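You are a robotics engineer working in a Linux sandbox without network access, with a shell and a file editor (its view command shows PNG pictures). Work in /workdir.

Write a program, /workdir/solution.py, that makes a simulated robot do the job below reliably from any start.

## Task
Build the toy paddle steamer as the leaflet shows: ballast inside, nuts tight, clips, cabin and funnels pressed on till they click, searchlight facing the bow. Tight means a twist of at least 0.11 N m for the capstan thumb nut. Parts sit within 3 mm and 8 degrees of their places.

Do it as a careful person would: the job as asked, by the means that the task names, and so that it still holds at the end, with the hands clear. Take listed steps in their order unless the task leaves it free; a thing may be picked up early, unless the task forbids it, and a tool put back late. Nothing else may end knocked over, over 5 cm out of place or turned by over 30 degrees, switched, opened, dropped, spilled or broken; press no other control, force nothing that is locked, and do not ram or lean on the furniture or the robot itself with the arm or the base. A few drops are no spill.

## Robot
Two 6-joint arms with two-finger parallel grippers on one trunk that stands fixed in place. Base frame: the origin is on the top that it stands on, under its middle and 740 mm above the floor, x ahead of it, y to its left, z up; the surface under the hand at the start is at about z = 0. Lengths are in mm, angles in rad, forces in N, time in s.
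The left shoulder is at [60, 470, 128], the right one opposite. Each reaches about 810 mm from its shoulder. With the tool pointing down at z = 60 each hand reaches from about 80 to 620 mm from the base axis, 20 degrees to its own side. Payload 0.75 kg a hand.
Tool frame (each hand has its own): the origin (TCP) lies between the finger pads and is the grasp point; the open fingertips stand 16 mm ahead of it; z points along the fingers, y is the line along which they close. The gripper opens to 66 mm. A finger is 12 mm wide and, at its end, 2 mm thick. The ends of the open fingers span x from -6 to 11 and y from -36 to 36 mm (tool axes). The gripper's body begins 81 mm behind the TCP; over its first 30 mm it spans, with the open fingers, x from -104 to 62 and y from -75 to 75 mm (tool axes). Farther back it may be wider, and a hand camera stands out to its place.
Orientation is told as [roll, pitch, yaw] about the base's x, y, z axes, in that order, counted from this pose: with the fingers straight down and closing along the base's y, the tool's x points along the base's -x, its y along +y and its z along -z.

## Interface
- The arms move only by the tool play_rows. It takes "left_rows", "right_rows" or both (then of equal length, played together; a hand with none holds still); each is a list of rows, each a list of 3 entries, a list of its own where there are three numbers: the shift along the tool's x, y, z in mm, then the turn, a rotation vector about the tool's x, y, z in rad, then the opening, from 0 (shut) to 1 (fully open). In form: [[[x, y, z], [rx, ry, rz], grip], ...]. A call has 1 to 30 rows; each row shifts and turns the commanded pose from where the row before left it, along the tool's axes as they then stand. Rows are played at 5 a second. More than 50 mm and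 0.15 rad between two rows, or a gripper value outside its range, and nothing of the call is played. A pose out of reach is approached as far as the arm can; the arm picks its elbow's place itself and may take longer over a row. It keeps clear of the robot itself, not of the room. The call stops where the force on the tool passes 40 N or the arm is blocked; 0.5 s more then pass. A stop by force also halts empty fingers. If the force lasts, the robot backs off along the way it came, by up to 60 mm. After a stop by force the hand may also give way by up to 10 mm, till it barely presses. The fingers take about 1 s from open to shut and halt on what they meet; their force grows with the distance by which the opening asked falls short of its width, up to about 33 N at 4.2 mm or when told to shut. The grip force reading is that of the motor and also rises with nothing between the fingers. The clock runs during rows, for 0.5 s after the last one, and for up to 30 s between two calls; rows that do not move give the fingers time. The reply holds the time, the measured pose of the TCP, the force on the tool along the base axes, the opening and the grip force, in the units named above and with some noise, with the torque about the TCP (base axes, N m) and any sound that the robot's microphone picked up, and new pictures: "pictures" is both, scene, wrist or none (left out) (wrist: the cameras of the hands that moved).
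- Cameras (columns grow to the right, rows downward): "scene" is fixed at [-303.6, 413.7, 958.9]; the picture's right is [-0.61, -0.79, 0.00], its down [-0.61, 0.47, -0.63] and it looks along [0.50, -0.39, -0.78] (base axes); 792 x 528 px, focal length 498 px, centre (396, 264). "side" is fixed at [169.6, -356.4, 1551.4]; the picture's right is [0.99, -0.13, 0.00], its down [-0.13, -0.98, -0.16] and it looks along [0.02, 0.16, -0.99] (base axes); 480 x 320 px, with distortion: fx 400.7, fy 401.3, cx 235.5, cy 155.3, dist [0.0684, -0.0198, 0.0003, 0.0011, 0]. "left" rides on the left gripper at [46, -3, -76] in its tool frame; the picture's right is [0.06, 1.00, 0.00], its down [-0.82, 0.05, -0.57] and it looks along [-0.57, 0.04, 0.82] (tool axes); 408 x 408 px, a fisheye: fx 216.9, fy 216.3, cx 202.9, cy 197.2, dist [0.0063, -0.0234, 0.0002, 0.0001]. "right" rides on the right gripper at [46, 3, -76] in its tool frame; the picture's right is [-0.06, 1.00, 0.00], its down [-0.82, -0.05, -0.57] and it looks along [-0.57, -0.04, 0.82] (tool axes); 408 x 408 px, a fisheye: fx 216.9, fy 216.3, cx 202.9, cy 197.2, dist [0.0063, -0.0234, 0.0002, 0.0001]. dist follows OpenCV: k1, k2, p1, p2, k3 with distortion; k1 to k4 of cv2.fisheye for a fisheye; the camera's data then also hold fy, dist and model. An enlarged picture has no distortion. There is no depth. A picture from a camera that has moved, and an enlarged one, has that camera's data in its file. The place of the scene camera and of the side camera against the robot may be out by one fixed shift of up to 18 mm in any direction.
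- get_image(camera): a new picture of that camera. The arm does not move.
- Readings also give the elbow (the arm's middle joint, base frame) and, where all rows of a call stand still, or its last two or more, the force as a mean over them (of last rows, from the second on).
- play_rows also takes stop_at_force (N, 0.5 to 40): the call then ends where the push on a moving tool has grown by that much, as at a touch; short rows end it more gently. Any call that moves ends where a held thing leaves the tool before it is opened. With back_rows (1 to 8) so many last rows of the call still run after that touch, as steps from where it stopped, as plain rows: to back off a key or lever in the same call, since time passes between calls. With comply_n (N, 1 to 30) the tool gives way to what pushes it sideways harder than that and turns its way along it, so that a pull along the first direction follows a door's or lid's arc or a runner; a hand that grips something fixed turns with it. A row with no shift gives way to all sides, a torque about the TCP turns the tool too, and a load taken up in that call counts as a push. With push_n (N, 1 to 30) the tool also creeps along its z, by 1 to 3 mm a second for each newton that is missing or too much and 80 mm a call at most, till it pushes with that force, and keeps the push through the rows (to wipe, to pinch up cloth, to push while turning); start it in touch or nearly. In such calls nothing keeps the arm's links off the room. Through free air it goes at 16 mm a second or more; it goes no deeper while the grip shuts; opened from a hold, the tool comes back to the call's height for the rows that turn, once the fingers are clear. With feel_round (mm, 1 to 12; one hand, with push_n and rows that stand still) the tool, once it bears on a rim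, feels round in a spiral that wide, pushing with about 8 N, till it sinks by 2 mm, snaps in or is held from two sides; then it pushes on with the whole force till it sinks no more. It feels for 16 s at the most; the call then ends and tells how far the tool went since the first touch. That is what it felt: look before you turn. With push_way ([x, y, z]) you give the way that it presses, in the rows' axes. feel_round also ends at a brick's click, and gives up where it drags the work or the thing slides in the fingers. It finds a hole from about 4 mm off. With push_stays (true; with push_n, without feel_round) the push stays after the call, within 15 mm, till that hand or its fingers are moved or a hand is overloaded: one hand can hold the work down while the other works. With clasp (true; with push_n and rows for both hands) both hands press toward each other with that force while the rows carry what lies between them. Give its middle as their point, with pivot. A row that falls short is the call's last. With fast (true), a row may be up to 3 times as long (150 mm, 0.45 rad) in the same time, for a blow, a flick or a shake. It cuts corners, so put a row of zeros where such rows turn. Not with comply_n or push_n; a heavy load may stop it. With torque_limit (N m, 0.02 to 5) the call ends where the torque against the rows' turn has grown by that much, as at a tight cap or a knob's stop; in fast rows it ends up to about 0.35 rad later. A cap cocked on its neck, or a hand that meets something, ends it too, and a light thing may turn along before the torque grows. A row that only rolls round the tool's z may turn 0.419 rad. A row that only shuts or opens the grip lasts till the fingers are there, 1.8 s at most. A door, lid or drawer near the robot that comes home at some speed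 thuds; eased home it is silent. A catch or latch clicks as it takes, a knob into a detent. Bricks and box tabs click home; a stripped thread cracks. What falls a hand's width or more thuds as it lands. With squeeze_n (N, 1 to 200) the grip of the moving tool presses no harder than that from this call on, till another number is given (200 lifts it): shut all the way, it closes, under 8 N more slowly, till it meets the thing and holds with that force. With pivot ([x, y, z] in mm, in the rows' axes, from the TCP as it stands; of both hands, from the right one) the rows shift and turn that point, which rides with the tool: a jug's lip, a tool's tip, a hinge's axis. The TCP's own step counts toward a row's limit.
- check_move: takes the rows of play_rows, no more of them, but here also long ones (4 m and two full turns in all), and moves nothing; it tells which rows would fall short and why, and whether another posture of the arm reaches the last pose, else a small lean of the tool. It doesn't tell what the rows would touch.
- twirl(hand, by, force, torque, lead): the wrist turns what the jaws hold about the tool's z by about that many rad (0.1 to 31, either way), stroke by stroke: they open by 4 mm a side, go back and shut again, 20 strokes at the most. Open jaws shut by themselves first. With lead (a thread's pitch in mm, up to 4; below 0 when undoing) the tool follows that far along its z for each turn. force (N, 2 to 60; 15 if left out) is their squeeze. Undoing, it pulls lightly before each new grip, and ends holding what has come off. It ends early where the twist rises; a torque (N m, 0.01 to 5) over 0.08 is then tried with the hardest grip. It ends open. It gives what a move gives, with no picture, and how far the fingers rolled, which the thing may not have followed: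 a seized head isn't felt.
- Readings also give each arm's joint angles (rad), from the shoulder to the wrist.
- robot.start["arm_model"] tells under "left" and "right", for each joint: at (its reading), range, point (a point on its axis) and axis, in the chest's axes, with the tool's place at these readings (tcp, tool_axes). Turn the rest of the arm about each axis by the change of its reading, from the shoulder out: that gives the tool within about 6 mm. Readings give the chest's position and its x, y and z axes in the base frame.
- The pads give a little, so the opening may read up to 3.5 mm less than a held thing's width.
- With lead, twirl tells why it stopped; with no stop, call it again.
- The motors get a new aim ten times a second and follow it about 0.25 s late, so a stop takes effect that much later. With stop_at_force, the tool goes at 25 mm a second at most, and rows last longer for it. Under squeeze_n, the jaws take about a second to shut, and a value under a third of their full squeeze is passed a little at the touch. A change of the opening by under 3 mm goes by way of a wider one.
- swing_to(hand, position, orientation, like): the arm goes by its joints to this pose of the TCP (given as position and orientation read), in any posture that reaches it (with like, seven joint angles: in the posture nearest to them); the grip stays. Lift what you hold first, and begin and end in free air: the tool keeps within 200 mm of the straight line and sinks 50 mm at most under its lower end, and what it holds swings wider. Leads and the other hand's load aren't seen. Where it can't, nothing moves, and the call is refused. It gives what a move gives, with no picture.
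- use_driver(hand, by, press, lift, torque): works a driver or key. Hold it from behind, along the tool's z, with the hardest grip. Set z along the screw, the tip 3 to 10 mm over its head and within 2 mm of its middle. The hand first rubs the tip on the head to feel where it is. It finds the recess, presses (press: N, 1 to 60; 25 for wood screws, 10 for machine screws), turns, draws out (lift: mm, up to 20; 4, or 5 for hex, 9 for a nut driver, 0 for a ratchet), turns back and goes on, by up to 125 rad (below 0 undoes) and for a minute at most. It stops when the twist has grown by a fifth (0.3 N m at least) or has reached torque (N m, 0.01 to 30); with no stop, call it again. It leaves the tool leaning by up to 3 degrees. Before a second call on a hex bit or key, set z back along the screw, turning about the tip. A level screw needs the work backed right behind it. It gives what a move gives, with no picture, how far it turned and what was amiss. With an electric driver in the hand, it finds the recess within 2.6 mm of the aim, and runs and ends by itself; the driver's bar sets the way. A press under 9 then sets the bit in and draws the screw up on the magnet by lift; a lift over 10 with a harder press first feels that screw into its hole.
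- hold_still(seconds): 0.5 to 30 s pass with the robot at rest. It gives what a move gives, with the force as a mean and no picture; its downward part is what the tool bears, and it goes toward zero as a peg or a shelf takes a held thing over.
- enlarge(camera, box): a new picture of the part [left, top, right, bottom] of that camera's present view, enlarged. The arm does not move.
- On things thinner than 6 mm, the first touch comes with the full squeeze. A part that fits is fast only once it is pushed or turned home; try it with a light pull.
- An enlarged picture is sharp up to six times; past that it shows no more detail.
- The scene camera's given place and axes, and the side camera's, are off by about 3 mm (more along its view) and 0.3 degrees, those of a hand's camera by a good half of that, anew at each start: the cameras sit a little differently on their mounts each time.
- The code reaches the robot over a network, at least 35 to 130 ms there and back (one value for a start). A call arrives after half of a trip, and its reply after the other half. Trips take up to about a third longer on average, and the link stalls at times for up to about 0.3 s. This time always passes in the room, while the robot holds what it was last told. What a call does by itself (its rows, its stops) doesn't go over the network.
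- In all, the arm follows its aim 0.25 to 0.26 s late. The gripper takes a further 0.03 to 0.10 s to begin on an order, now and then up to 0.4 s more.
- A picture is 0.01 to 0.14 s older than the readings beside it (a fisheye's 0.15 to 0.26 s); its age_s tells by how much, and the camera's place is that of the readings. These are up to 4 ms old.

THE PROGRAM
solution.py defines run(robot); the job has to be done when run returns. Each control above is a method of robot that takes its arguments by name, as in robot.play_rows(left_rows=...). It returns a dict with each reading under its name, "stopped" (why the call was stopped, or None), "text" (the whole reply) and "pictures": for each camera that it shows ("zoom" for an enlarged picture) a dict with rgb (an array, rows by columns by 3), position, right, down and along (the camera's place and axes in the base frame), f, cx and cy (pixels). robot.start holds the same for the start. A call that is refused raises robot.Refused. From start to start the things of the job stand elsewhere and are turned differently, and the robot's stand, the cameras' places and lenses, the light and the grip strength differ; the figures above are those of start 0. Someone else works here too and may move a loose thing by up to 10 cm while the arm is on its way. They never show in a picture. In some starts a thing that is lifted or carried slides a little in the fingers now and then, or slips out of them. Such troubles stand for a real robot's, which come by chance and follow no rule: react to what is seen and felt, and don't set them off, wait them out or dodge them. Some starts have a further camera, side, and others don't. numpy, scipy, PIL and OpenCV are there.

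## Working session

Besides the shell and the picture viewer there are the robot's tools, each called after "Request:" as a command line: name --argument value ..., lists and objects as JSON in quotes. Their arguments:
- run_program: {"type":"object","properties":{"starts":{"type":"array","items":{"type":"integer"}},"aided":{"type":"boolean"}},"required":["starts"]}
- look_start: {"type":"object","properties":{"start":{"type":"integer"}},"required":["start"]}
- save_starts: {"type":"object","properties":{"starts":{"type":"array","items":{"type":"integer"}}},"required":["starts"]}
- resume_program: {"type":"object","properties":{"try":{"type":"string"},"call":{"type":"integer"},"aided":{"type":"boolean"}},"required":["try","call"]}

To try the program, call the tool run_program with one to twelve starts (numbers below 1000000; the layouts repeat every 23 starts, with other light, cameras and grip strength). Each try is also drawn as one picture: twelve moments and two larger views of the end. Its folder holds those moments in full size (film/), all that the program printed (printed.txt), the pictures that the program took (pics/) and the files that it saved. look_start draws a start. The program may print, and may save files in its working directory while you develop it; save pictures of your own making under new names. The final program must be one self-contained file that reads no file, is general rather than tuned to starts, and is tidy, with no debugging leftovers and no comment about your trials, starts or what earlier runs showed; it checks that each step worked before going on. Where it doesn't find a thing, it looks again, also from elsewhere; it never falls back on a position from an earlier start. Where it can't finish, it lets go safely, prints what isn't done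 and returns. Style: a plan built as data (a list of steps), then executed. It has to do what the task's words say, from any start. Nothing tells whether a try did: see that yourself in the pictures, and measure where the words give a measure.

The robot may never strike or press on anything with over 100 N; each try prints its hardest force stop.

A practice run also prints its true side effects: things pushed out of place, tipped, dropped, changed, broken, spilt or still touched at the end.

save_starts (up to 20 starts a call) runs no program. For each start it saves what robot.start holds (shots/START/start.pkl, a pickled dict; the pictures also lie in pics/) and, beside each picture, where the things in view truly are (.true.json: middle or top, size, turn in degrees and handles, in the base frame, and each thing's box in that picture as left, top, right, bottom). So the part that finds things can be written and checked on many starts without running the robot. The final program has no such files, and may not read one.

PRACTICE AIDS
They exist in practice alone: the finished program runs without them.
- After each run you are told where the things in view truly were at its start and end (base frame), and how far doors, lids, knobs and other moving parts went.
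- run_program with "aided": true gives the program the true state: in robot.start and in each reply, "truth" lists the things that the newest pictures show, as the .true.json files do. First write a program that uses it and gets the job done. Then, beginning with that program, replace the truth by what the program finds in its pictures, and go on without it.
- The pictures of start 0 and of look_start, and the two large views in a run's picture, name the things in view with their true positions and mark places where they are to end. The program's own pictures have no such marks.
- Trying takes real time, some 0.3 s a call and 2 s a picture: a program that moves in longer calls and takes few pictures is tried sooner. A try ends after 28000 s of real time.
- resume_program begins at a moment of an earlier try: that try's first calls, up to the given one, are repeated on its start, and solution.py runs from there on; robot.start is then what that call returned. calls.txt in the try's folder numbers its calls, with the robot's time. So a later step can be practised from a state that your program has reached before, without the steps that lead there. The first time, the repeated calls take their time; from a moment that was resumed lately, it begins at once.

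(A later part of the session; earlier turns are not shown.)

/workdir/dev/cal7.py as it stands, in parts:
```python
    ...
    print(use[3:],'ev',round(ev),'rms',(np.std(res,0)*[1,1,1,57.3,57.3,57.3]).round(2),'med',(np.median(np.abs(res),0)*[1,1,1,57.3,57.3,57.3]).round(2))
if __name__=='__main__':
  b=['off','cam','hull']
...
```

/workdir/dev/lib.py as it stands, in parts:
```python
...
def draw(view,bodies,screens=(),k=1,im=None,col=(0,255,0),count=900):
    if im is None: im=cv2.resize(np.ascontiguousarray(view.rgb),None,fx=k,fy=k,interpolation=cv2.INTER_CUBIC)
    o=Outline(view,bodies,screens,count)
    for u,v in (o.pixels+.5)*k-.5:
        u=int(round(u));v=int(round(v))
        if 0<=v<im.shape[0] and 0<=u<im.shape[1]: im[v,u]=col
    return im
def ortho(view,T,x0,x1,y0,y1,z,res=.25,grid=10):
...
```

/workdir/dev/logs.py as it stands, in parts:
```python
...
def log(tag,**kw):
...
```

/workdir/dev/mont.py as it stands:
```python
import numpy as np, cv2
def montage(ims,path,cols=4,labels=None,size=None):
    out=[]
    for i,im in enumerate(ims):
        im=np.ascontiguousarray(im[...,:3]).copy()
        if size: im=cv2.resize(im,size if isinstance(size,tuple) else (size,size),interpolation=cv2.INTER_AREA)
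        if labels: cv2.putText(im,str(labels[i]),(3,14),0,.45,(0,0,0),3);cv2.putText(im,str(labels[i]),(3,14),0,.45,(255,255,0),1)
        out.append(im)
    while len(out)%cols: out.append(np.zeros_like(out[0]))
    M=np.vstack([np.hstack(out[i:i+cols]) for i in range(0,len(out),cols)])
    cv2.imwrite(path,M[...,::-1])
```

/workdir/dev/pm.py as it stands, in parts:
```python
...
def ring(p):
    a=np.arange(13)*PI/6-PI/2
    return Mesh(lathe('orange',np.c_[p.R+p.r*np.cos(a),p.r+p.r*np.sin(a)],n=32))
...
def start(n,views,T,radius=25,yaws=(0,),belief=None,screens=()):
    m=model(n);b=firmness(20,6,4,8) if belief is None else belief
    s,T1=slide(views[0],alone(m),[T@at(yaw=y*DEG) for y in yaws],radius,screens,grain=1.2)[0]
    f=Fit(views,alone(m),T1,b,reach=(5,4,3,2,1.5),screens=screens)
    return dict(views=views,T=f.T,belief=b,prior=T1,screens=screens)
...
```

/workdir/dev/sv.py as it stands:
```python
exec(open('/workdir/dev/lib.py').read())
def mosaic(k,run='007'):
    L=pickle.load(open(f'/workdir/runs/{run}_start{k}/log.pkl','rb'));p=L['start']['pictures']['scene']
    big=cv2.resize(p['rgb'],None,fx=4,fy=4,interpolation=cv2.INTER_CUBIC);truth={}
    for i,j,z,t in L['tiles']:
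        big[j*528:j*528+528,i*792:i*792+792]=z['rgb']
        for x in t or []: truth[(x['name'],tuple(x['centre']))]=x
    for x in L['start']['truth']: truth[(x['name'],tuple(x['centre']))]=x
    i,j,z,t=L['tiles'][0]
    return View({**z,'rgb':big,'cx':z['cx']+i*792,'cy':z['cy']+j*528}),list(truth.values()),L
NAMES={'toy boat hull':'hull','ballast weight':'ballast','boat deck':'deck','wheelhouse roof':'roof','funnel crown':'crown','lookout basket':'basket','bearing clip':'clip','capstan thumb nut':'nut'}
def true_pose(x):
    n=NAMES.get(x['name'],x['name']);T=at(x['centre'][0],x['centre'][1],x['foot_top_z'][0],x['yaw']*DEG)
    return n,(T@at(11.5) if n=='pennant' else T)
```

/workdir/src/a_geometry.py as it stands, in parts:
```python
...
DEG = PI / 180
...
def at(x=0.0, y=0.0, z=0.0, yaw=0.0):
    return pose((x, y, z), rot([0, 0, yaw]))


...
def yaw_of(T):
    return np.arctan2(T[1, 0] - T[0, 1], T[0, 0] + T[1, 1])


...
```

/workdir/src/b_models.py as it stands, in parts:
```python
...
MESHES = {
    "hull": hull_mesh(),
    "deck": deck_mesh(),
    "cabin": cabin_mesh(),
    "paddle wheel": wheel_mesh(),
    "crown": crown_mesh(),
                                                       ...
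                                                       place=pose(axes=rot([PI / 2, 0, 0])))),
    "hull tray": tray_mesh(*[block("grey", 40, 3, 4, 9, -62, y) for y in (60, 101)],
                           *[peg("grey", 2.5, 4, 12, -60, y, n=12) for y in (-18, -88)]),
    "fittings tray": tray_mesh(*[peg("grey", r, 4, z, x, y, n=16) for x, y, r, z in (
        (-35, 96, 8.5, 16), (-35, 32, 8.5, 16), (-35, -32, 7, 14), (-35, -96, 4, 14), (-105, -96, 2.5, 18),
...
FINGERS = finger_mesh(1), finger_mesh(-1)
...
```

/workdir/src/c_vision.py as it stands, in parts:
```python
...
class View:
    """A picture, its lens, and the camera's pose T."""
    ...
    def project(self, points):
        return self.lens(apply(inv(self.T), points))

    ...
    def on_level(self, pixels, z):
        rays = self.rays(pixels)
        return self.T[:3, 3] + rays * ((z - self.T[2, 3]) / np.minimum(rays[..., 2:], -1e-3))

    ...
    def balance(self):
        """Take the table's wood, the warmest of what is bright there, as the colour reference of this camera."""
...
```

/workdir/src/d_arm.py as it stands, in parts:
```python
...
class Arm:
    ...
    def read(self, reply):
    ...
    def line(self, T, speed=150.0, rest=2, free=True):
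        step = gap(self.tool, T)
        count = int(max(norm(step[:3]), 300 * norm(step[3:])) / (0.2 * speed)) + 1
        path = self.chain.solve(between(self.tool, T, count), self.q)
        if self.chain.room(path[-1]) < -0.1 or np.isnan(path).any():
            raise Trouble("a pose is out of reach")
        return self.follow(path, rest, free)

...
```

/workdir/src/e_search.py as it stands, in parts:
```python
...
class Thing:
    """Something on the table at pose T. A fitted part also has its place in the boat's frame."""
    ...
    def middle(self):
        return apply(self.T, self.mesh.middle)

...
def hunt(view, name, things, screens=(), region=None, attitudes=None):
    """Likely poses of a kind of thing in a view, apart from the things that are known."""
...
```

Request:
run_program --starts '[0,1,4]'

```text
start 0: the program crashed; ended at 96 s after 39 calls; force stops 1, the hardest at 40 N; side effects: none; picture: runs/011_start0/film.png
truly, at the start (base frame, mm): toy boat hull middle [275.0, -75.0, 29.0], turned -90.0 degrees; ballast weight middle [410.0, 42.0, 8.0], turned 124.0 degrees; paddle wheel middle [270.0, 329.0, 33.0], turned 33.0 degrees; boat deck middle [390.0, 263.0, 15.0], turned -90.0 degrees; life ring middle [200.0, -317.0, 15.0], turned -90.0 degrees; life ring middle [200.0, -381.0, 15.0], turned -90.0 degrees; wheelhouse middle [400.0, -594.0, 14.0], turned -145.0 degrees; wheelhouse roof middle [249.0, -512.0, 15.0], turned 83.0 degrees; searchlight middle [131.0, -44.0, 16.0], turned 170.0 degrees; funnel crown middle [522.0, -451.0, 7.0], turned -162.0 degrees; funnel crown middle [383.0, -176.0, 7.0], turned -23.0 degrees; mast middle [340.0, -509.0, 56.0], turned -90.0 degrees; lookout basket middle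 [540.0, -507.0, 7.0], turned 8.0 degrees; pennant middle [279.0, -422.0, 13.0], turned 176.0 degrees; bearing clip middle [297.0, 175.0, 12.0], turned 65.0 degrees; bearing clip middle [72.0, 133.0, 8.0], turned -103.0 degrees
truly, at the end (base frame, mm): toy boat hull middle [275.0, -75.0, 29.0], turned -90.0 degrees; ballast weight middle [410.0, 42.0, 8.0], turned 124.0 degrees; paddle wheel middle [270.0, 329.0, 33.0], turned 33.0 degrees; boat deck middle [390.0, 263.0, 15.0], turned -90.0 degrees; life ring middle [200.0, -317.0, 15.0], turned -90.0 degrees; life ring middle [200.0, -381.0, 15.0], turned -90.0 degrees; wheelhouse middle [400.0, -594.0, 14.0], turned -145.0 degrees; wheelhouse roof middle [249.0, -512.0, 15.0], turned 83.0 degrees; searchlight middle [131.0, -44.0, 16.0], turned 170.0 degrees; funnel crown middle [522.0, -451.0, 7.0], turned -162.0 degrees; funnel crown middle [383.0, -176.0, 7.0], turned -23.0 degrees; mast middle [340.0, -509.0, 56.0], turned -90.0 degrees; lookout basket middle [540.0, -507.0, 7.0], turned 8.0 degrees; pennant middle [279.0, -422.0, 13.0], turned 176.0 degrees; bearing clip middle [297.0, 175.0, 12.0], turned 65.0 degrees; bearing clip middle [72.0, 133.0, 8.0], turned -103.0 degrees
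t the tool's z of: [5.236, -0.873]
#5 t46 c27 calibrate side=right offsets=[-1.27,0.37,-0.84,2.07,1.79,-1.37] good=1
   TEXT right joints allow a turn about the tool's z of: [4.712, -1.396]
#6 t52 c29 calibrate side=right offsets=[-1.03,-0.1,-0.2,1.57,1.35,-1.45] good=2
   TEXT right joints allow a turn about the tool's z of: [3.142, -2.793]
#7 t58 c31 calibrate side=right offsets=[-1.0,-0.13,-0.23,1.63,1.48,-1.42] good=3
   TEXT right joints allow a turn about the tool's z of: [0.873, -5.061]
#8 t64 c33 calibrate side=right offsets=[-1.03,-0.02,-0.35,1.7,1.54,-1.56] good=4
   TEXT right joints allow a turn about the tool's z of: [0.524, -5.411]
#9 t69 c35 calibrate side=right offsets=[-1.01,-0.0,-0.4,1.71,1.57,-1.58] good=5
   TEXT right joints allow a turn about the tool's z of: [3.142, -2.793]
#10 t75 c36 scene 
   TEXT left joints allow a turn about the tool's z of: [2.793, -3.142]
#11 t93 c38 inspect side=left point=[295.0,526.75,0.0]
   STOPPED play_rows stopped in row 4 (left hand): the force on the tool passed its limit at 40 N (the readings are from after the stop); the commanded pose is now the measured one
   TEXT left joints allow a turn about the tool's z of: [2.793, -3.142] / stops so far: 1, the hardest at 40 N / stopped in row 4 (left hand): the force on the tool passed its limit at 40 N (the readings are from after the stop); the commanded pose is now the measured one
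Traceback (most recent call last):
  File "solution.py", line 1932, in run
    job.survey();job.fitted['hull']=job.hull
    ~~~~~~~~~~^^
  File "solution.py", line 1502, in survey
    self.sweep(self.bench.unexplained(12, 4))
    ~~~~~~~~~~^^^^^^^^^^^^^^^^^^^^^^^^^^^^^^^
  File "solution.py", line 1569, in sweep
    self.inspect(point)
    ~~~~~~~~~~~~^^^^^^^
  File "solution.py", line 1541, in inspect
    self.travel(arm, np.array(q))
    ~~~~~~~~~~~^^^^^^^^^^^^^^^^^^
  File "solution.py", line 1456, in travel
    self.drive(arm, q)
    ~~~~~~~~~~^^^^^^^^
  File "solution.py", line 1450, in drive
    raise Trouble(f"the {arm.side} arm was stopped: {stopped}")
<run_path>.Trouble: the left arm was stopped: stopped in row 4 (left hand): the force on the tool passed its limit at 40 N (the readings are from after the stop); the commanded pose is now the measured one

start 1: the program crashed; ended at 115 s after 46 calls; force stops 0; side effects: none; picture: runs/011_start1/film.png
truly, at the start (base frame, mm): toy boat hull middle [318.0, 21.0, 29.0], turned -89.0 degrees; ballast weight middle [264.0, 302.0, 12.0], turned 160.0 degrees; paddle wheel middle [116.0, 178.0, 29.0], turned -149.0 degrees; boat deck middle [440.0, 363.0, 15.0], turned -90.0 degrees; life ring middle [250.0, -217.0, 15.0], turned -90.0 degrees; life ring middle [250.0, -281.0, 15.0], turned -90.0 degrees; wheelhouse middle [427.0, -112.0, 14.0], turned -125.0 degrees; wheelhouse roof middle [456.0, -389.0, 15.0], turned -54.0 degrees; searchlight middle [560.0, -273.0, 16.0], turned 15.0 degrees; funnel crown middle [428.0, 19.0, 7.0], turned 174.0 degrees; funnel crown middle [147.0, -117.0, 7.0], turned -54.0 degrees; mast middle [390.0, -409.0, 56.0], turned -90.0 degrees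; lookout basket middle [559.0, -428.0, 7.0], turned -95.0 degrees; pennant middle [86.0, -217.0, 9.0], turned -82.0 degrees; bearing clip middle [112.0, -18.0, 8.0], turned -36.0 degrees; bearing clip middle [577.0, 306.0, 8.0], turned -71.0 degrees
truly, at the end (base frame, mm): toy boat hull middle [318.0, 21.0, 29.0], turned -89.0 degrees; ballast weight middle [264.0, 302.0, 12.0], turned 160.0 degrees; paddle wheel middle [116.0, 178.0, 29.0], turned -149.0 degrees; boat deck middle [440.0, 363.0, 15.0], turned -90.0 degrees; life ring middle [250.0, -217.0, 15.0], turned -90.0 degrees; life ring middle [250.0, -281.0, 15.0], turned -90.0 degrees; wheelhouse middle [427.0, -112.0, 14.0], turned -125.0 degrees; wheelhouse roof middle [456.0, -389.0, 15.0], turned -54.0 degrees; searchlight middle [560.0, -273.0, 16.0], turned 15.0 degrees; funnel crown middle [428.0, 19.0, 7.0], turned 174.0 degrees; funnel crown middle [147.0, -117.0, 7.0], turned -54.0 degrees; mast middle [390.0, -409.0, 56.0], turned -90.0 degrees; lookout basket middle [559.0, -428.0, 7.0], turned -95.0 degrees; pennant middle [86.0, -217.0, 9.0], turned -82.0 degrees; bearing clip middle [112.0, -18.0, 8.0], turned -36.0 degrees; bearing clip middle [577.0, 306.0, 8.0], turned -71.0 degrees
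222]
#5 t50 c28 calibrate side=right offsets=[-0.89,-0.39,0.13,3.0,0.28,2.05] good=1
   TEXT right joints allow a turn about the tool's z of: [4.712, -1.222]
#6 t56 c30 calibrate side=right offsets=[-0.76,-0.73,0.48,2.72,-0.07,1.98] good=2
   TEXT right joints allow a turn about the tool's z of: [3.142, -2.793]
#7 t63 c32 calibrate side=right offsets=[-0.72,-0.73,0.4,2.85,-0.03,2.0] good=3
   TEXT right joints allow a turn about the tool's z of: [1.396, -4.712]
#8 t68 c34 calibrate side=right offsets=[-0.72,-0.73,0.4,2.85,-0.03,2.0] good=3
   TEXT right joints allow a turn about the tool's z of: [0.0, -5.934]
#9 t74 c36 calibrate side=right offsets=[-0.75,-0.75,0.4,2.87,-0.06,1.99] good=4
   TEXT right joints allow a turn about the tool's z of: [4.363, -1.571]
   TEXT right joints allow a turn about the tool's z of: [4.363, -1.571]
#10 t81 c39 calibrate side=right offsets=[-0.76,-0.75,0.39,2.89,-0.05,1.93] good=5
   TEXT right joints allow a turn about the tool's z of: [3.142, -2.793]
#11 t87 c40 scene 
   TEXT left joints allow a turn about the tool's z of: [2.967, -3.142]
#12 t103 c42 inspect side=left point=[254.64,588.15,0.0]
   TEXT left joints allow a turn about the tool's z of: [3.142, -2.793]
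#13 t108 c44 inspect side=left point=[104.54,279.97,0.0]
   TEXT left joints allow a turn about the tool's z of: [3.316, -2.793]
#14 t114 c46 inspect side=left point=[612.17,354.62,0.0]
Traceback (most recent call last):
  File "solution.py", line 1932, in run
    job.survey();job.fitted['hull']=job.hull
    ~~~~~~~~~~^^
  File "solution.py", line 1502, in survey
    self.sweep(self.bench.unexplained(12, 4))
    ~~~~~~~~~~^^^^^^^^^^^^^^^^^^^^^^^^^^^^^^^
  File "solution.py", line 1569, in sweep
    self.inspect(point)
    ~~~~~~~~~~~~^^^^^^^
  File "solution.py", line 1541, in inspect
    self.travel(arm, np.array(q))
    ~~~~~~~~~~~^^^^^^^^^^^^^^^^^^
  File "solution.py", line 1456, in travel
    self.drive(arm, q)
    ~~~~~~~~~~^^^^^^^^
  File "solution.py", line 1447, in drive
    stopped = arm.follow(self.bench.route(arm, q, load), rest=2)
                         ~~~~~~~~~~~~~~~~^^^^^^^^^^^^^^
  File "solution.py", line 1292, in route
    raise Trouble("there is no clear way for the arm")
<run_path>.Trouble: there is no clear way for the arm

start 4: the program crashed; ended at 92 s after 40 calls; force stops 1, the hardest at 40 N; side effects: none; picture: runs/011_start4/film.png
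truly, at the start (base frame, mm): toy boat hull middle [269.0, -32.0, 29.0], turned -89.0 degrees; ballast weight middle [113.0, 257.0, 8.0], turned -174.0 degrees; paddle wheel middle [237.0, 388.0, 33.0], turned -90.0 degrees; boat deck middle [390.0, 313.0, 15.0], turned -90.0 degrees; life ring middle [200.0, -267.0, 15.0], turned -90.0 degrees; life ring middle [200.0, -331.0, 15.0], turned -90.0 degrees; wheelhouse middle [581.0, -370.0, 14.0], turned 54.0 degrees; wheelhouse roof middle [32.0, -313.0, 11.0], turned -4.0 degrees; searchlight middle [483.0, -415.0, 16.0], turned -70.0 degrees; funnel crown middle [430.0, -405.0, 11.0], turned -65.0 degrees; funnel crown middle [599.0, -306.0, 7.0], turned -24.0 degrees; mast middle [340.0, -459.0, 56.0], turned -90.0 degrees; lookout basket middle [140.0, -174.0, 7.0], turned 146.0 degrees; pennant middle [258.0, -538.0, 9.0], turned 118.0 degrees; bearing clip middle [270.0, 307.0, 12.0], turned -12.0 degrees; bearing clip middle [398.0, -106.0, 8.0], turned -40.0 degrees
truly, at the end (base frame, mm): toy boat hull middle [269.0, -32.0, 29.0], turned -89.0 degrees; ballast weight middle [113.0, 257.0, 8.0], turned -174.0 degrees; paddle wheel middle [237.0, 388.0, 33.0], turned -90.0 degrees; boat deck middle [390.0, 313.0, 15.0], turned -90.0 degrees; life ring middle [200.0, -267.0, 15.0], turned -90.0 degrees; life ring middle [200.0, -331.0, 15.0], turned -90.0 degrees; wheelhouse middle [581.0, -370.0, 14.0], turned 54.0 degrees; wheelhouse roof middle [32.0, -313.0, 11.0], turned -4.0 degrees; searchlight middle [483.0, -415.0, 16.0], turned -70.0 degrees; funnel crown middle [430.0, -405.0, 11.0], turned -65.0 degrees; funnel crown middle [599.0, -306.0, 7.0], turned -24.0 degrees; mast middle [340.0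, -459.0, 56.0], turned -90.0 degrees; lookout basket middle [140.0, -174.0, 7.0], turned 146.0 degrees; pennant middle [258.0, -538.0, 9.0], turned 118.0 degrees; bearing clip middle [270.0, 307.0, 12.0], turned -12.0 degrees; bearing clip middle [398.0, -106.0, 8.0], turned -40.0 degrees
 [2.793, -3.142]
   TEXT right joints allow a turn about the tool's z of: [5.411, -0.524]
   TEXT right joints allow a turn about the tool's z of: [5.411, -0.524]
#5 t49 c30 calibrate side=right offsets=[-0.37,-0.11,-0.41,1.69,-0.7,1.16] good=1
   TEXT right joints allow a turn about the tool's z of: [4.712, -1.396]
#6 t54 c32 calibrate side=right offsets=[-0.44,-0.39,0.26,2.1,-0.56,1.32] good=2
   TEXT right joints allow a turn about the tool's z of: [3.142, -2.967]
#7 t60 c34 calibrate side=right offsets=[-0.42,-0.45,0.29,2.07,-0.53,1.3] good=3
   TEXT right joints allow a turn about the tool's z of: [0.349, -5.585]
#8 t66 c36 calibrate side=right offsets=[-0.47,-0.34,0.16,2.17,-0.49,1.21] good=4
   TEXT right joints allow a turn about the tool's z of: [0.349, -5.76]
#9 t70 c38 calibrate side=right offsets=[-0.49,-0.32,0.13,2.19,-0.49,1.17] good=5
   TEXT right joints allow a turn about the tool's z of: [3.142, -2.793]
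#10 t76 c39 scene 
   STOPPED play_rows stopped in row 6 (left hand): the force on the tool passed its limit at 40 N (the readings are from after the stop); the commanded pose is now the measured one
   TEXT left joints allow a turn about the tool's z of: [2.618, -3.316] / stops so far: 1, the hardest at 40 N / stopped in row 6 (left hand): the force on the tool passed its limit at 40 N (the readings are from after the stop); the commanded pose is now the measured one
Traceback (most recent call last):
  File "solution.py", line 1932, in run
    job.survey();job.fitted['hull']=job.hull
    ~~~~~~~~~~^^
  File "solution.py", line 1502, in survey
    self.sweep(self.bench.unexplained(12, 4))
    ~~~~~~~~~~^^^^^^^^^^^^^^^^^^^^^^^^^^^^^^^
  File "solution.py", line 1569, in sweep
    self.inspect(point)
    ~~~~~~~~~~~~^^^^^^^
  File "solution.py", line 1541, in inspect
    self.travel(arm, np.array(q))
    ~~~~~~~~~~~^^^^^^^^^^^^^^^^^^
  File "solution.py", line 1456, in travel
    self.drive(arm, q)
    ~~~~~~~~~~^^^^^^^^
  File "solution.py", line 1450, in drive
    raise Trouble(f"the {arm.side} arm was stopped: {stopped}")
<run_path>.Trouble: the left arm was stopped: stopped in row 6 (left hand): the force on the tool passed its limit at 40 N (the readings are from after the stop); the commanded pose is now the measured one
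```

View /workdir/runs/011_start4/film.png

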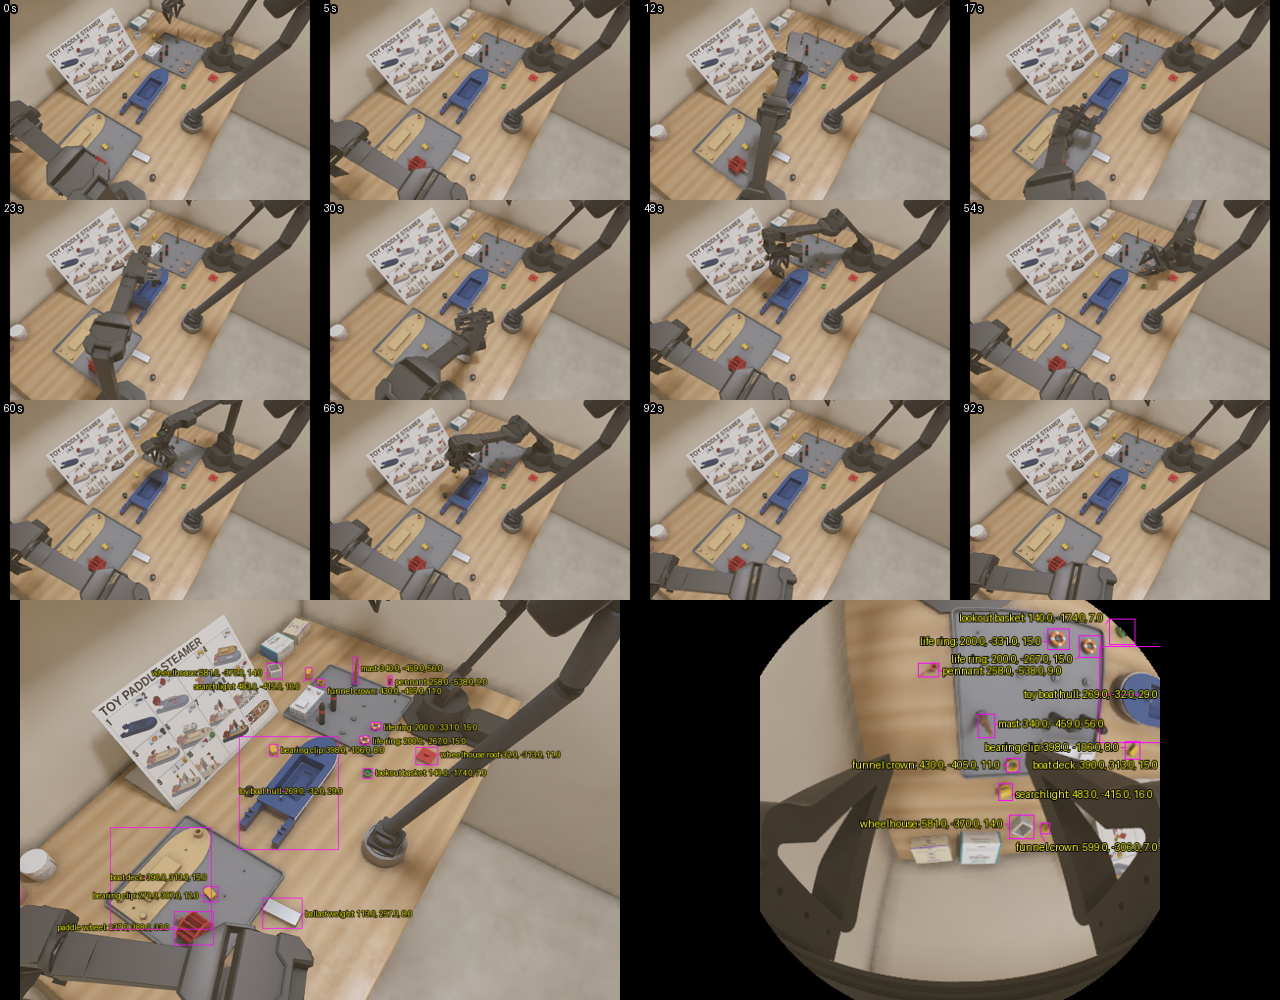

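```bash
cd /workdir; ls runs/011_start4 runs/011_start4/film; tail -3 runs/011_start4/calls.txt | cut -c1-1500; grep -v TEXT runs/011_start4/printed.txt | head -14
```

```text
runs/011_start4:
calls.txt
film
film.png
log.pkl
pics
printed.txt
solution.py
start.pkl

runs/011_start4/film:
00_0s.png
01_5s.png
02_12s.png
03_17s.png
04_23s.png
05_30s.png
06_48s.png
07_54s.png
08_60s.png
09_66s.png
10_92s.png
11_92s.png
38 70.5 s get_image
39 76.2 s play_rows
40 92.3 s play_rows
#0 t12 c17 calibrate side=left offsets=[-0.71,0.07,0.08,5.07,0.36,-1.32] good=1
#1 t17 c19 calibrate side=left offsets=[-0.89,0.03,-0.08,4.78,-0.64,-1.75] good=2
#2 t23 c21 calibrate side=left offsets=[-0.88,-0.03,0.05,4.63,-0.47,-1.74] good=3
#3 t30 c23 calibrate side=left offsets=[-0.76,-0.24,0.35,4.45,-0.42,-1.46] good=4
#4 t34 c25 calibrate side=left offsets=[-0.87,-0.19,0.34,4.55,-0.41,-1.68] good=5
#5 t49 c30 calibrate side=right offsets=[-0.37,-0.11,-0.41,1.69,-0.7,1.16] good=1
#6 t54 c32 calibrate side=right offsets=[-0.44,-0.39,0.26,2.1,-0.56,1.32] good=2
#7 t60 c34 calibrate side=right offsets=[-0.42,-0.45,0.29,2.07,-0.53,1.3] good=3
#8 t66 c36 calibrate side=right offsets=[-0.47,-0.34,0.16,2.17,-0.49,1.21] good=4
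#9 t70 c38 calibrate side=right offsets=[-0.49,-0.32,0.13,2.19,-0.49,1.17] good=5
#10 t76 c39 scene 
   STOPPED play_rows stopped in row 6 (left hand): the force on the tool passed its limit at 40 N (the readings are from after the stop); the commanded pose is now the measured one
Traceback (most recent call last):
```

```bash
cd /workdir; cat > dev/lg.py <<'E'
exec(open('/workdir/dev/lib.py').read())
def entries(folder):
    out=[]
    with open(f'/workdir/runs/{folder}/log.pkl','rb') as f:
        while True:
            try: out.append(pickle.load(f))
            except (EOFError,pickle.UnpicklingError): return out
def view_of(kw):
    v=View.__new__(View);d=dict(kw['view']);v.rgb=cv2.imdecode(d.pop('jpg'),1)[...,::-1].copy();v.fingers=list(zip(FINGERS,d.pop('fingerT')));v.__dict__.update(d);v.cache={};return v
def picture(tag,kw,size=None,lines=True):
    v=view_of(kw);k=1 if v.size[0]>500 else 2
    im=cv2.resize(v.rgb,None,fx=k,fy=k,interpolation=cv2.INTER_CUBIC)
    if not lines: return im
    bodies=[]
    if 'things' in kw: bodies=[(MESHES[n],T) for n,T,s in kw['things']]
    elif 'T' in kw: bodies=[(MESHES[kw.get('name','hull')],kw['T'])]
    held=[(MESHES[kw['hname']],kw['held'])] if 'held' in kw else []
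    for b in bodies:
        try: draw(v,[b],v.fingers+held+[x for x in bodies if x is not b and x[0] not in (MESHES['hull tray'],MESHES['fittings tray'])],k,im,count=500)
        except Exception as e: pass
    for b in held: draw(v,[b],v.fingers,k,im,col=(255,0,255),count=500)
    if 'things' in kw and tag in('scene','inspect'):
        for n,T,s in kw['things']:
            u=v.project(T[:3,3])*k
            if np.all(np.abs(u)<5000): cv2.putText(im,f'{n} {s:.2f}',(int(u[0])+8,int(u[1])+18),0,.45,(255,255,0),1,cv2.LINE_AA)
    return im
if __name__=='__main__' and len(sys.argv)>2 and sys.argv[0].endswith('lg.py'):
    # lg.py folder n1 n2 ... | folder:n ...
    ims=[];folder=None;cache={};lines=True;W=1600
    for a in sys.argv[1:]:
        if a=='raw': lines=False;continue
        if a.startswith('w='): W=int(a[2:]);continue
        if '_start' in a: folder=a;continue
        if folder not in cache: cache[folder]=entries(folder)
        tag,kw=cache[folder][int(a)];im=picture(tag,kw,lines=lines)
        cv2.putText(im,f'{folder[:3]}/{folder[9:]} #{a} {tag}',(5,25),0,.8,(255,255,255),2);ims.append(im)
    cols=min(len(ims),{4:2 if W<1300 else 4,5:3,6:3,9:3}.get(len(ims),4));w=min(W//cols,ims[0].shape[1]) ;h=int(w*ims[0].shape[0]/ims[0].shape[1])
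    ims=[cv2.resize(i,(w,h),interpolation=cv2.INTER_AREA) for i in ims];ims+=[ims[0]*0]*(-len(ims)%cols)
    cv2.imwrite('/workdir/pics/m.png',np.vstack([np.hstack(ims[i:i+cols]) for i in range(0,len(ims),cols)])[...,::-1])
E
python3 dev/lg.py 011_start0 10; cp pics/m.png pics/m1.png; python3 -c "
import cv2;a=cv2.imread('/workdir/runs/011_start0/film/11_96s.png');print(a.shape)"; ls runs/011_start0/film
```

```text
(400, 640, 3)
00_0s.png
01_5s.png
02_22s.png
03_28s.png
04_34s.png
05_40s.png
06_52s.png
07_58s.png
08_64s.png
09_69s.png
10_93s.png
11_96s.png
```

View /workdir/pics/m1.png

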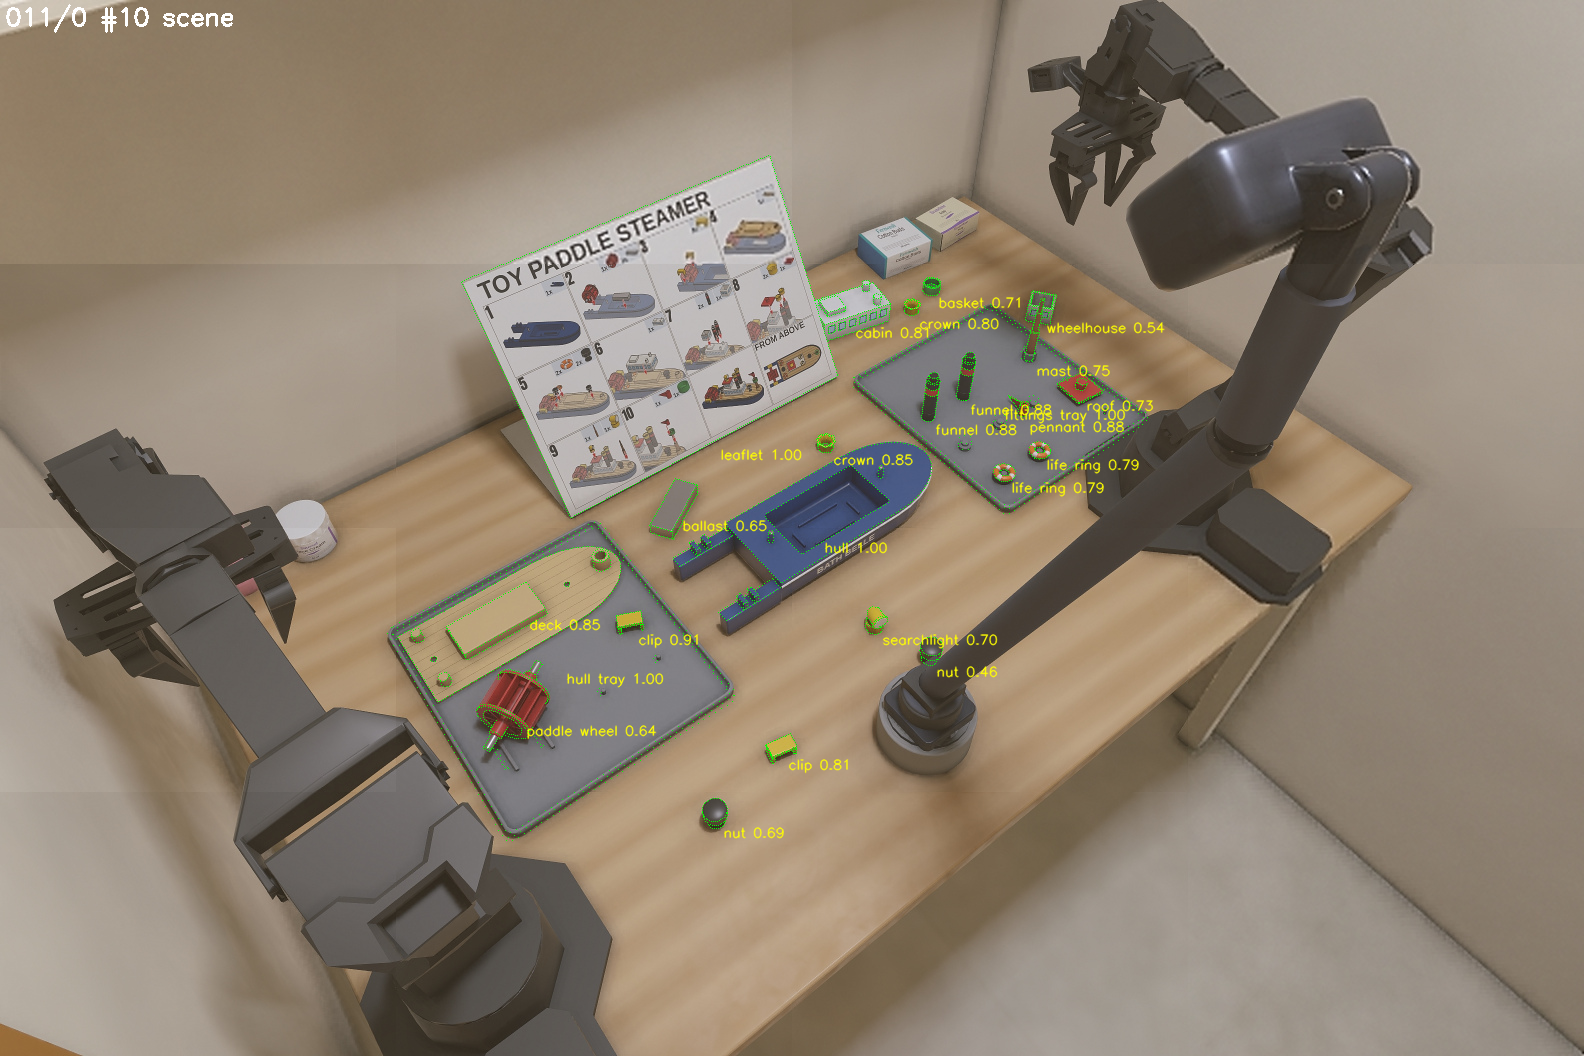

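```bash
cd /workdir; cat > /tmp/w.py <<'E'
exec(open('/workdir/dev/lg.py').read())
E=entries('011_start0');v=view_of(E[10][1])
print(v.on_level([[975,198],[1410,487],[1190,340],[330,960],[355,1010],[300,503],[500,425],[700,1030]],0))
ims=[]
for k in range(0,20):
    S=pickle.load(open(f'shots/{k}/start.pkl','rb'));v=View(S['pictures']['scene'])
    if k in(0,1,2,3,4,5,7,8,10,13):
        im=ortho(v,at(),-200,850,-900,900,0,res=4,grid=0)
        for y in (-735,735): cv2.line(im,(0,int((900-y)/4)),(300,int((900-y)/4)),(0,255,0))
        cv2.line(im,(int(945/4),0),(int(945/4),500),(0,255,0));ims.append(im)
    print(k,S['left_position'],S['right_position'],v.T[:3,3],'side' in S['pictures'])
cv2.imwrite('pics/m.png',np.vstack([np.hstack(ims[:5]),np.hstack(ims[5:])])[...,::-1])
E
python3 /tmp/w.py
```

```text
[[ 677.73 -736.92    0.  ]
 [-125.3  -720.05    0.  ]
 [ 226.11 -728.9     0.  ]
 [ 155.6   581.55    0.  ]
 [ 101.5   579.98    0.  ]
 [ 707.36  405.11    0.  ]
 [ 678.96  143.11    0.  ]
 [ -96.96  348.6     0.  ]]
0 [397.3, 469.8, 286.0] [367.1, -406.5, 290.1] [-303.6  413.7  958.9] True
1 [351.3, 44.6, 223.0] [379.8, -295.1, 225.2] [-138.4  622.6  865.5] True
2 [289.9, 5.4, 223.7] [402.7, -332.6, 255.7] [ -59.8   32.8 1093.4] True
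3 [290.2, 7.1, 222.6] [295.5, -296.5, 310.2] [-333.4  595.4  784.5] True
4 [396.3, 469.3, 243.4] [329.5, -357.2, 247.4] [-124.1  483.1  917.6] True
5 [395.8, 469.5, 204.5] [328.7, -364.2, 316.7] [-133.1  462.5  885.5] True
6 [395.7, 469.4, 204.8] [348.8, -433.5, 318.9] [-107.8  477.6 1010.9] True
7 [395.0, 471.2, 204.3] [287.2, -343.9, 317.3] [ -20.9   83.5 1206. ] True
8 [395.6, 470.5, 204.1] [264.7, -397.4, 347.4] [   8.2  148.2 1152.2] True
9 [333.1, 119.7, 224.7] [310.0, -171.4, 279.3] [-148.   260.  1522.1] True
10 [396.4, 470.4, 269.0] [338.7, -301.0, 272.6] [-114.7  547.   950.4] True
11 [395.6, 470.6, 204.3] [254.0, -371.1, 327.7] [-239.8  500.1  813. ] True
12 [289.9, 12.6, 223.7] [286.3, -208.1, 313.0] [ 464.7  226.  1525.7] True
13 [340.7, 99.8, 225.0] [282.7, -213.8, 302.5] [  23.4  298.3 1112.1] True
14 [396.0, 469.5, 205.1] [353.2, -468.9, 307.8] [-275.4  442.   970.7] True
15 [284.6, 56.1, 265.9] [312.5, -167.6, 282.4] [ -90.4  534.1 1007.8] True
16 [396.9, 470.9, 296.1] [359.2, -334.5, 300.0] [-361.2  673.4  768.8] True
17 [289.6, 20.5, 224.5] [349.5, -396.2, 263.5] [-207.9  561.3  952.4] True
18 [350.7, 52.5, 223.5] [291.6, -201.5, 299.7] [ -96.8  152.  1214.6] True
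19 [396.9, 469.4, 276.5] [352.3, -461.0, 281.0] [  43.6  -90.  1189.1] True
```

View /workdir/pics/m.png

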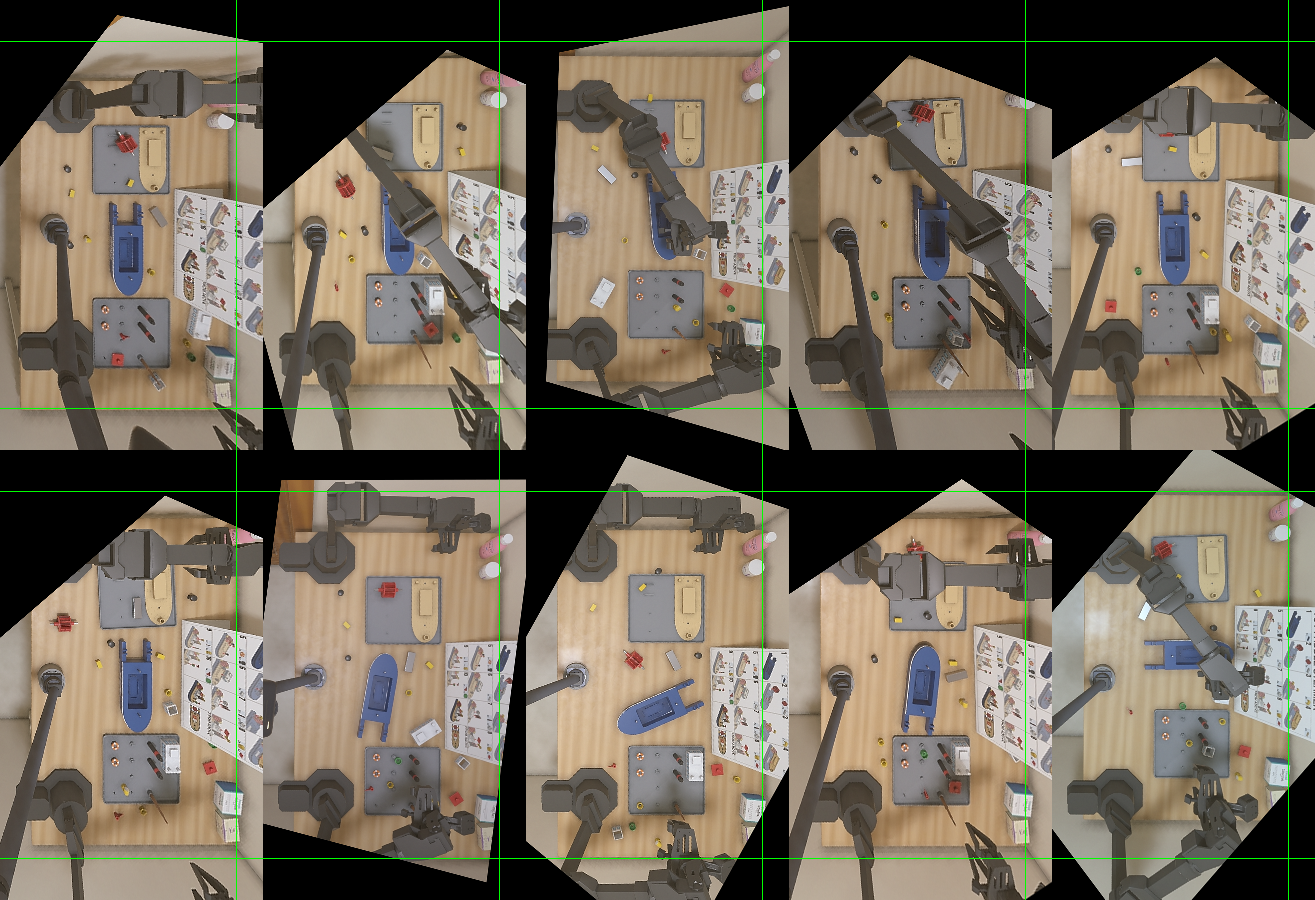

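```bash
cd /workdir; cat > /tmp/w.py <<'E'
exec(open('/workdir/dev/sv.py').read())
P=[];ims=[]
for k in range(0,20):
    S=pickle.load(open(f'shots/{k}/start.pkl','rb'));seen={}
    for f in glob.glob(f'shots/{k}/pics/*.true.json'):
        for x in json.load(open(f))['things']: seen[(x['name'],tuple(x['centre']))]=x
    T=[Thing(*true_pose(x)) for x in seen.values()]
    sc=View(S['pictures']['scene']);sc.balance();B=[]
    for name,m in (("leaflet",(600,0)),("hull tray",(330,330)),("fittings tray",(330,-370))): B+=hunt(sc,name,B,region=(np.array(m),200))[:1]
    deck=[t for t in T if t.name=='deck'];ring=[t for t in T if t.name=='life ring']
    o=deck[0].T[:2,3]-[85,338] if deck else None
    print(k,o,[(t.name[:4],(t.T[:2,3]-o).round().tolist(),round(yaw_of(t.T)/DEG,1)) for t in B+deck+ring[:1]+[t for t in T if t.name=='hull']])
    P+=[(*(t.middle[:2]-o),*t.middle[:2]) for t in T]
    if k in (0,2,7,8,9,12,13,18,19,16):
        im=ortho(sc,at(*o),-500,550,-800,800,0,res=4,grid=0)
        for y in (-650,650): cv2.line(im,(0,int((800-y)/4)),(300,int((800-y)/4)),(0,255,0))
        cv2.line(im,(int(895/4),0),(int(895/4),500),(0,255,0));ims.append(im)
P=np.array(P);print(np.percentile(P,[0,1,5,95,99,100],axis=0))
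cv2.imwrite('pics/m.png',np.vstack([np.hstack(ims[:5]),np.hstack(ims[5:])])[...,::-1])
E
python3 /tmp/w.py
```

```text
0 [305. -75.] [('leaf', [189.0, 7.0], np.float64(-0.7)), ('hull', [12.0, 340.0], np.float64(-1.5)), ('fitt', [13.0, -347.0], np.float64(0.4)), ('deck', [85.0, 338.0], np.float64(-90.0)), ('life', [-105.0, -242.0], np.float64(-90.0)), ('hull', [-30.0, 0.0], np.float64(-90.0))]
1 [355.  25.] [('leaf', [184.0, -21.0], np.float64(0.7)), ('hull', [4.0, 332.0], np.float64(1.1)), ('fitt', [5.0, -349.0], np.float64(0.4)), ('deck', [85.0, 338.0], np.float64(-90.0)), ('life', [-105.0, -242.0], np.float64(-90.0)), ('hull', [-37.0, -4.0], np.float64(-89.0))]
2 [355.  25.] [('leaf', [183.0, -21.0], np.float64(0.8)), ('hull', [-17.0, 340.0], np.float64(-2.3)), ('fitt', [0.0, -339.0], np.float64(-0.5)), ('deck', [85.0, 338.0], np.float64(-90.0)), ('life', [-105.0, -242.0], np.float64(-90.0)), ('hull', [-13.0, 12.0], np.float64(-85.0))]
3 [339.  46.] [('leaf', [196.0, -43.0], np.float64(-2.0)), ('hull', [0.0, 324.0], np.float64(2.6)), ('fitt', [20.0, -382.0], np.float64(0.5)), ('deck', [85.0, 338.0], np.float64(-87.0)), ('life', [-89.0, -263.0], np.float64(-90.0)), ('hull', [1.0, -34.0], np.float64(-90.0))]
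4 [305. -25.] [('leaf', [180.0, -6.0], np.float64(-2.2)), ('hull', [5.0, 335.0], np.float64(0.8)), ('fitt', [3.0, -342.0], np.float64(0.5)), ('deck', [85.0, 338.0], np.float64(-90.0)), ('life', [-105.0, -242.0], np.float64(-90.0)), ('hull', [-36.0, -7.0], np.float64(-89.0))]
5 [340.  -8.] [('leaf', [186.0, 16.0], np.float64(-0.3)), ('hull', [4.0, 333.0], np.float64(3.1)), ('fitt', [18.0, -356.0], np.float64(0.4)), ('deck', [85.0, 338.0], np.float64(-88.0)), ('life', [-90.0, -259.0], np.float64(-90.0)), ('hull', [-15.0, -17.0], np.float64(-90.0))]
6 [355.  25.] [('leaf', [183.0, 17.0], np.float64(0.6)), ('hull', [1.0, 339.0], np.float64(2.0)), ('fitt', [2.0, -342.0], np.float64(0.0)), ('deck', [85.0, 338.0], np.float64(-90.0)), ('life', [-105.0, -242.0], np.float64(-90.0)), ('hull', [-30.0, 0.0], np.float64(-90.0))]
7 [355. -75.] [('leaf', [172.0, -7.0], np.float64(0.0)), ('hull', [3.0, 336.0], np.float64(-0.5)), ('fitt', [-1.0, -345.0], np.float64(0.0)), ('deck', [85.0, 338.0], np.float64(-90.0)), ('life', [-105.0, -242.0], np.float64(-90.0)), ('hull', [-100.0, -2.0], np.float64(80.0))]
8 [355. -75.] [('leaf', [183.0, -25.0], np.float64(1.2)), ('hull', [3.0, 341.0], np.float64(-0.5)), ('fitt', [3.0, -341.0], np.float64(0.4)), ('deck', [85.0, 338.0], np.float64(-90.0)), ('life', [-105.0, -242.0], np.float64(-90.0)), ('hull', [-37.0, -55.0], np.float64(-156.0))]
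9 [355.  75.] [('leaf', [181.0, 5.0], np.float64(0.9)), ('hull', [7.0, 348.0], np.float64(-0.8)), ('fitt', [7.0, -331.0], np.float64(0.0)), ('deck', [85.0, 338.0], np.float64(-90.0)), ('life', [-105.0, -242.0], np.float64(-90.0)), ('hull', [-30.0, 0.0], np.float64(-90.0))]
10 [344. -20.] [('leaf', [197.0, 6.0], np.float64(1.7)), ('hull', [5.0, 339.0], np.float64(1.0)), ('fitt', [18.0, -350.0], np.float64(0.6)), ('deck', [85.0, 338.0], np.float64(-91.0)), ('life', [-94.0, -247.0], np.float64(-90.0)), ('hull', [-33.0, -11.0], np.float64(84.0))]
11 [355. -75.] [('leaf', [196.0, -24.0], np.float64(-1.2)), ('hull', [16.0, 326.0], np.float64(-1.0)), ('fitt', [17.0, -366.0], np.float64(0.8)), ('deck', [85.0, 338.0], np.float64(-90.0)), ('life', [-105.0, -242.0], np.float64(-90.0)), ('hull', [-38.0, -11.0], np.float64(-92.0))]
12 [355.  75.] [('leaf', [166.0, -4.0], np.float64(-0.2)), ('hull', [2.0, 337.0], np.float64(0.1)), ('fitt', [-1.0, -344.0], np.float64(-0.3)), ('deck', [85.0, 338.0], np.float64(-90.0)), ('life', [-105.0, -242.0], np.float64(-90.0)), ('hull', [-39.0, 13.0], np.float64(-91.0))]
13 [344.  93.] [('leaf', [183.0, -25.0], np.float64(-0.2)), ('hull', [6.0, 330.0], np.float64(1.3)), ('fitt', [12.0, -363.0], np.float64(-0.3)), ('deck', [85.0, 338.0], np.float64(-88.0)), ('life', [-94.0, -260.0], np.float64(-90.0)), ('hull', [-10.0, 1.0], np.float64(1.0))]
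14 [355. -75.] [('leaf', [191.0, -7.0], np.float64(-1.4)), ('hull', [11.0, 341.0], np.float64(-1.1)), ('fitt', [15.0, -347.0], np.float64(0.8)), ('deck', [85.0, 338.0], np.float64(-90.0)), ('life', [-105.0, -242.0], np.float64(-90.0)), ('hull', [-38.0, 10.0], np.float64(-87.0))]
15 [355.  75.] [('leaf', [183.0, 35.0], np.float64(-0.6)), ('hull', [2.0, 333.0], np.float64(-1.7)), ('fitt', [0.0, -356.0], np.float64(0.7)), ('deck', [85.0, 338.0], np.float64(-90.0)), ('life', [-105.0, -242.0], np.float64(-90.0)), ('hull', [-28.0, 11.0], np.float64(-89.0))]
16 [305.  75.] [('leaf', [193.0, -21.0], np.float64(1.1)), ('hull', [3.0, 336.0], np.float64(2.0)), ('fitt', [15.0, -352.0], np.float64(0.4)), ('deck', [85.0, 338.0], np.float64(-90.0)), ('life', [-105.0, -242.0], np.float64(-90.0)), ('hull', [-20.0, -19.0], np.float64(-90.0))]
17 [331.  53.] [('leaf', [198.0, -3.0], np.float64(1.9)), ('hull', [5.0, 335.0], np.float64(4.2)), ('fitt', [33.0, -371.0], np.float64(0.6)), ('deck', [85.0, 338.0], np.float64(-85.0)), ('life', [-81.0, -270.0], np.float64(-90.0)), ('hull', [-54.0, -17.0], np.float64(-94.0))]
18 [355.  25.] [('leaf', [79.0, -4.0], np.float64(9.2)), ('hull', [8.0, 331.0], np.float64(0.2)), ('fitt', [10.0, -352.0], np.float64(0.2)), ('deck', [85.0, 338.0], np.float64(-90.0)), ('life', [-105.0, -242.0], np.float64(-90.0)), ('hull', [-5.0, -4.0], np.float64(-87.0))]
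19 [355. -75.] [('leaf', [185.0, 21.0], np.float64(1.5)), ('hull', [6.0, 343.0], np.float64(-0.2)), ('fitt', [8.0, -337.0], np.float64(-0.0)), ('deck', [85.0, 338.0], np.float64(-90.0)), ('life', [-105.0, -242.0], np.float64(-90.0)), ('hull', [-27.0, -6.0], np.float64(-81.0))]
[[-314.   -580.97   32.   -655.97]
 [-284.   -540.05   67.76 -610.8 ]
 [-237.05 -506.35  114.9  -511.  ]
 [ 239.1   373.2   588.3   413.  ]
 [ 297.24  426.62  636.86  497.05]
 [ 332.    538.    676.    502.  ]]
```

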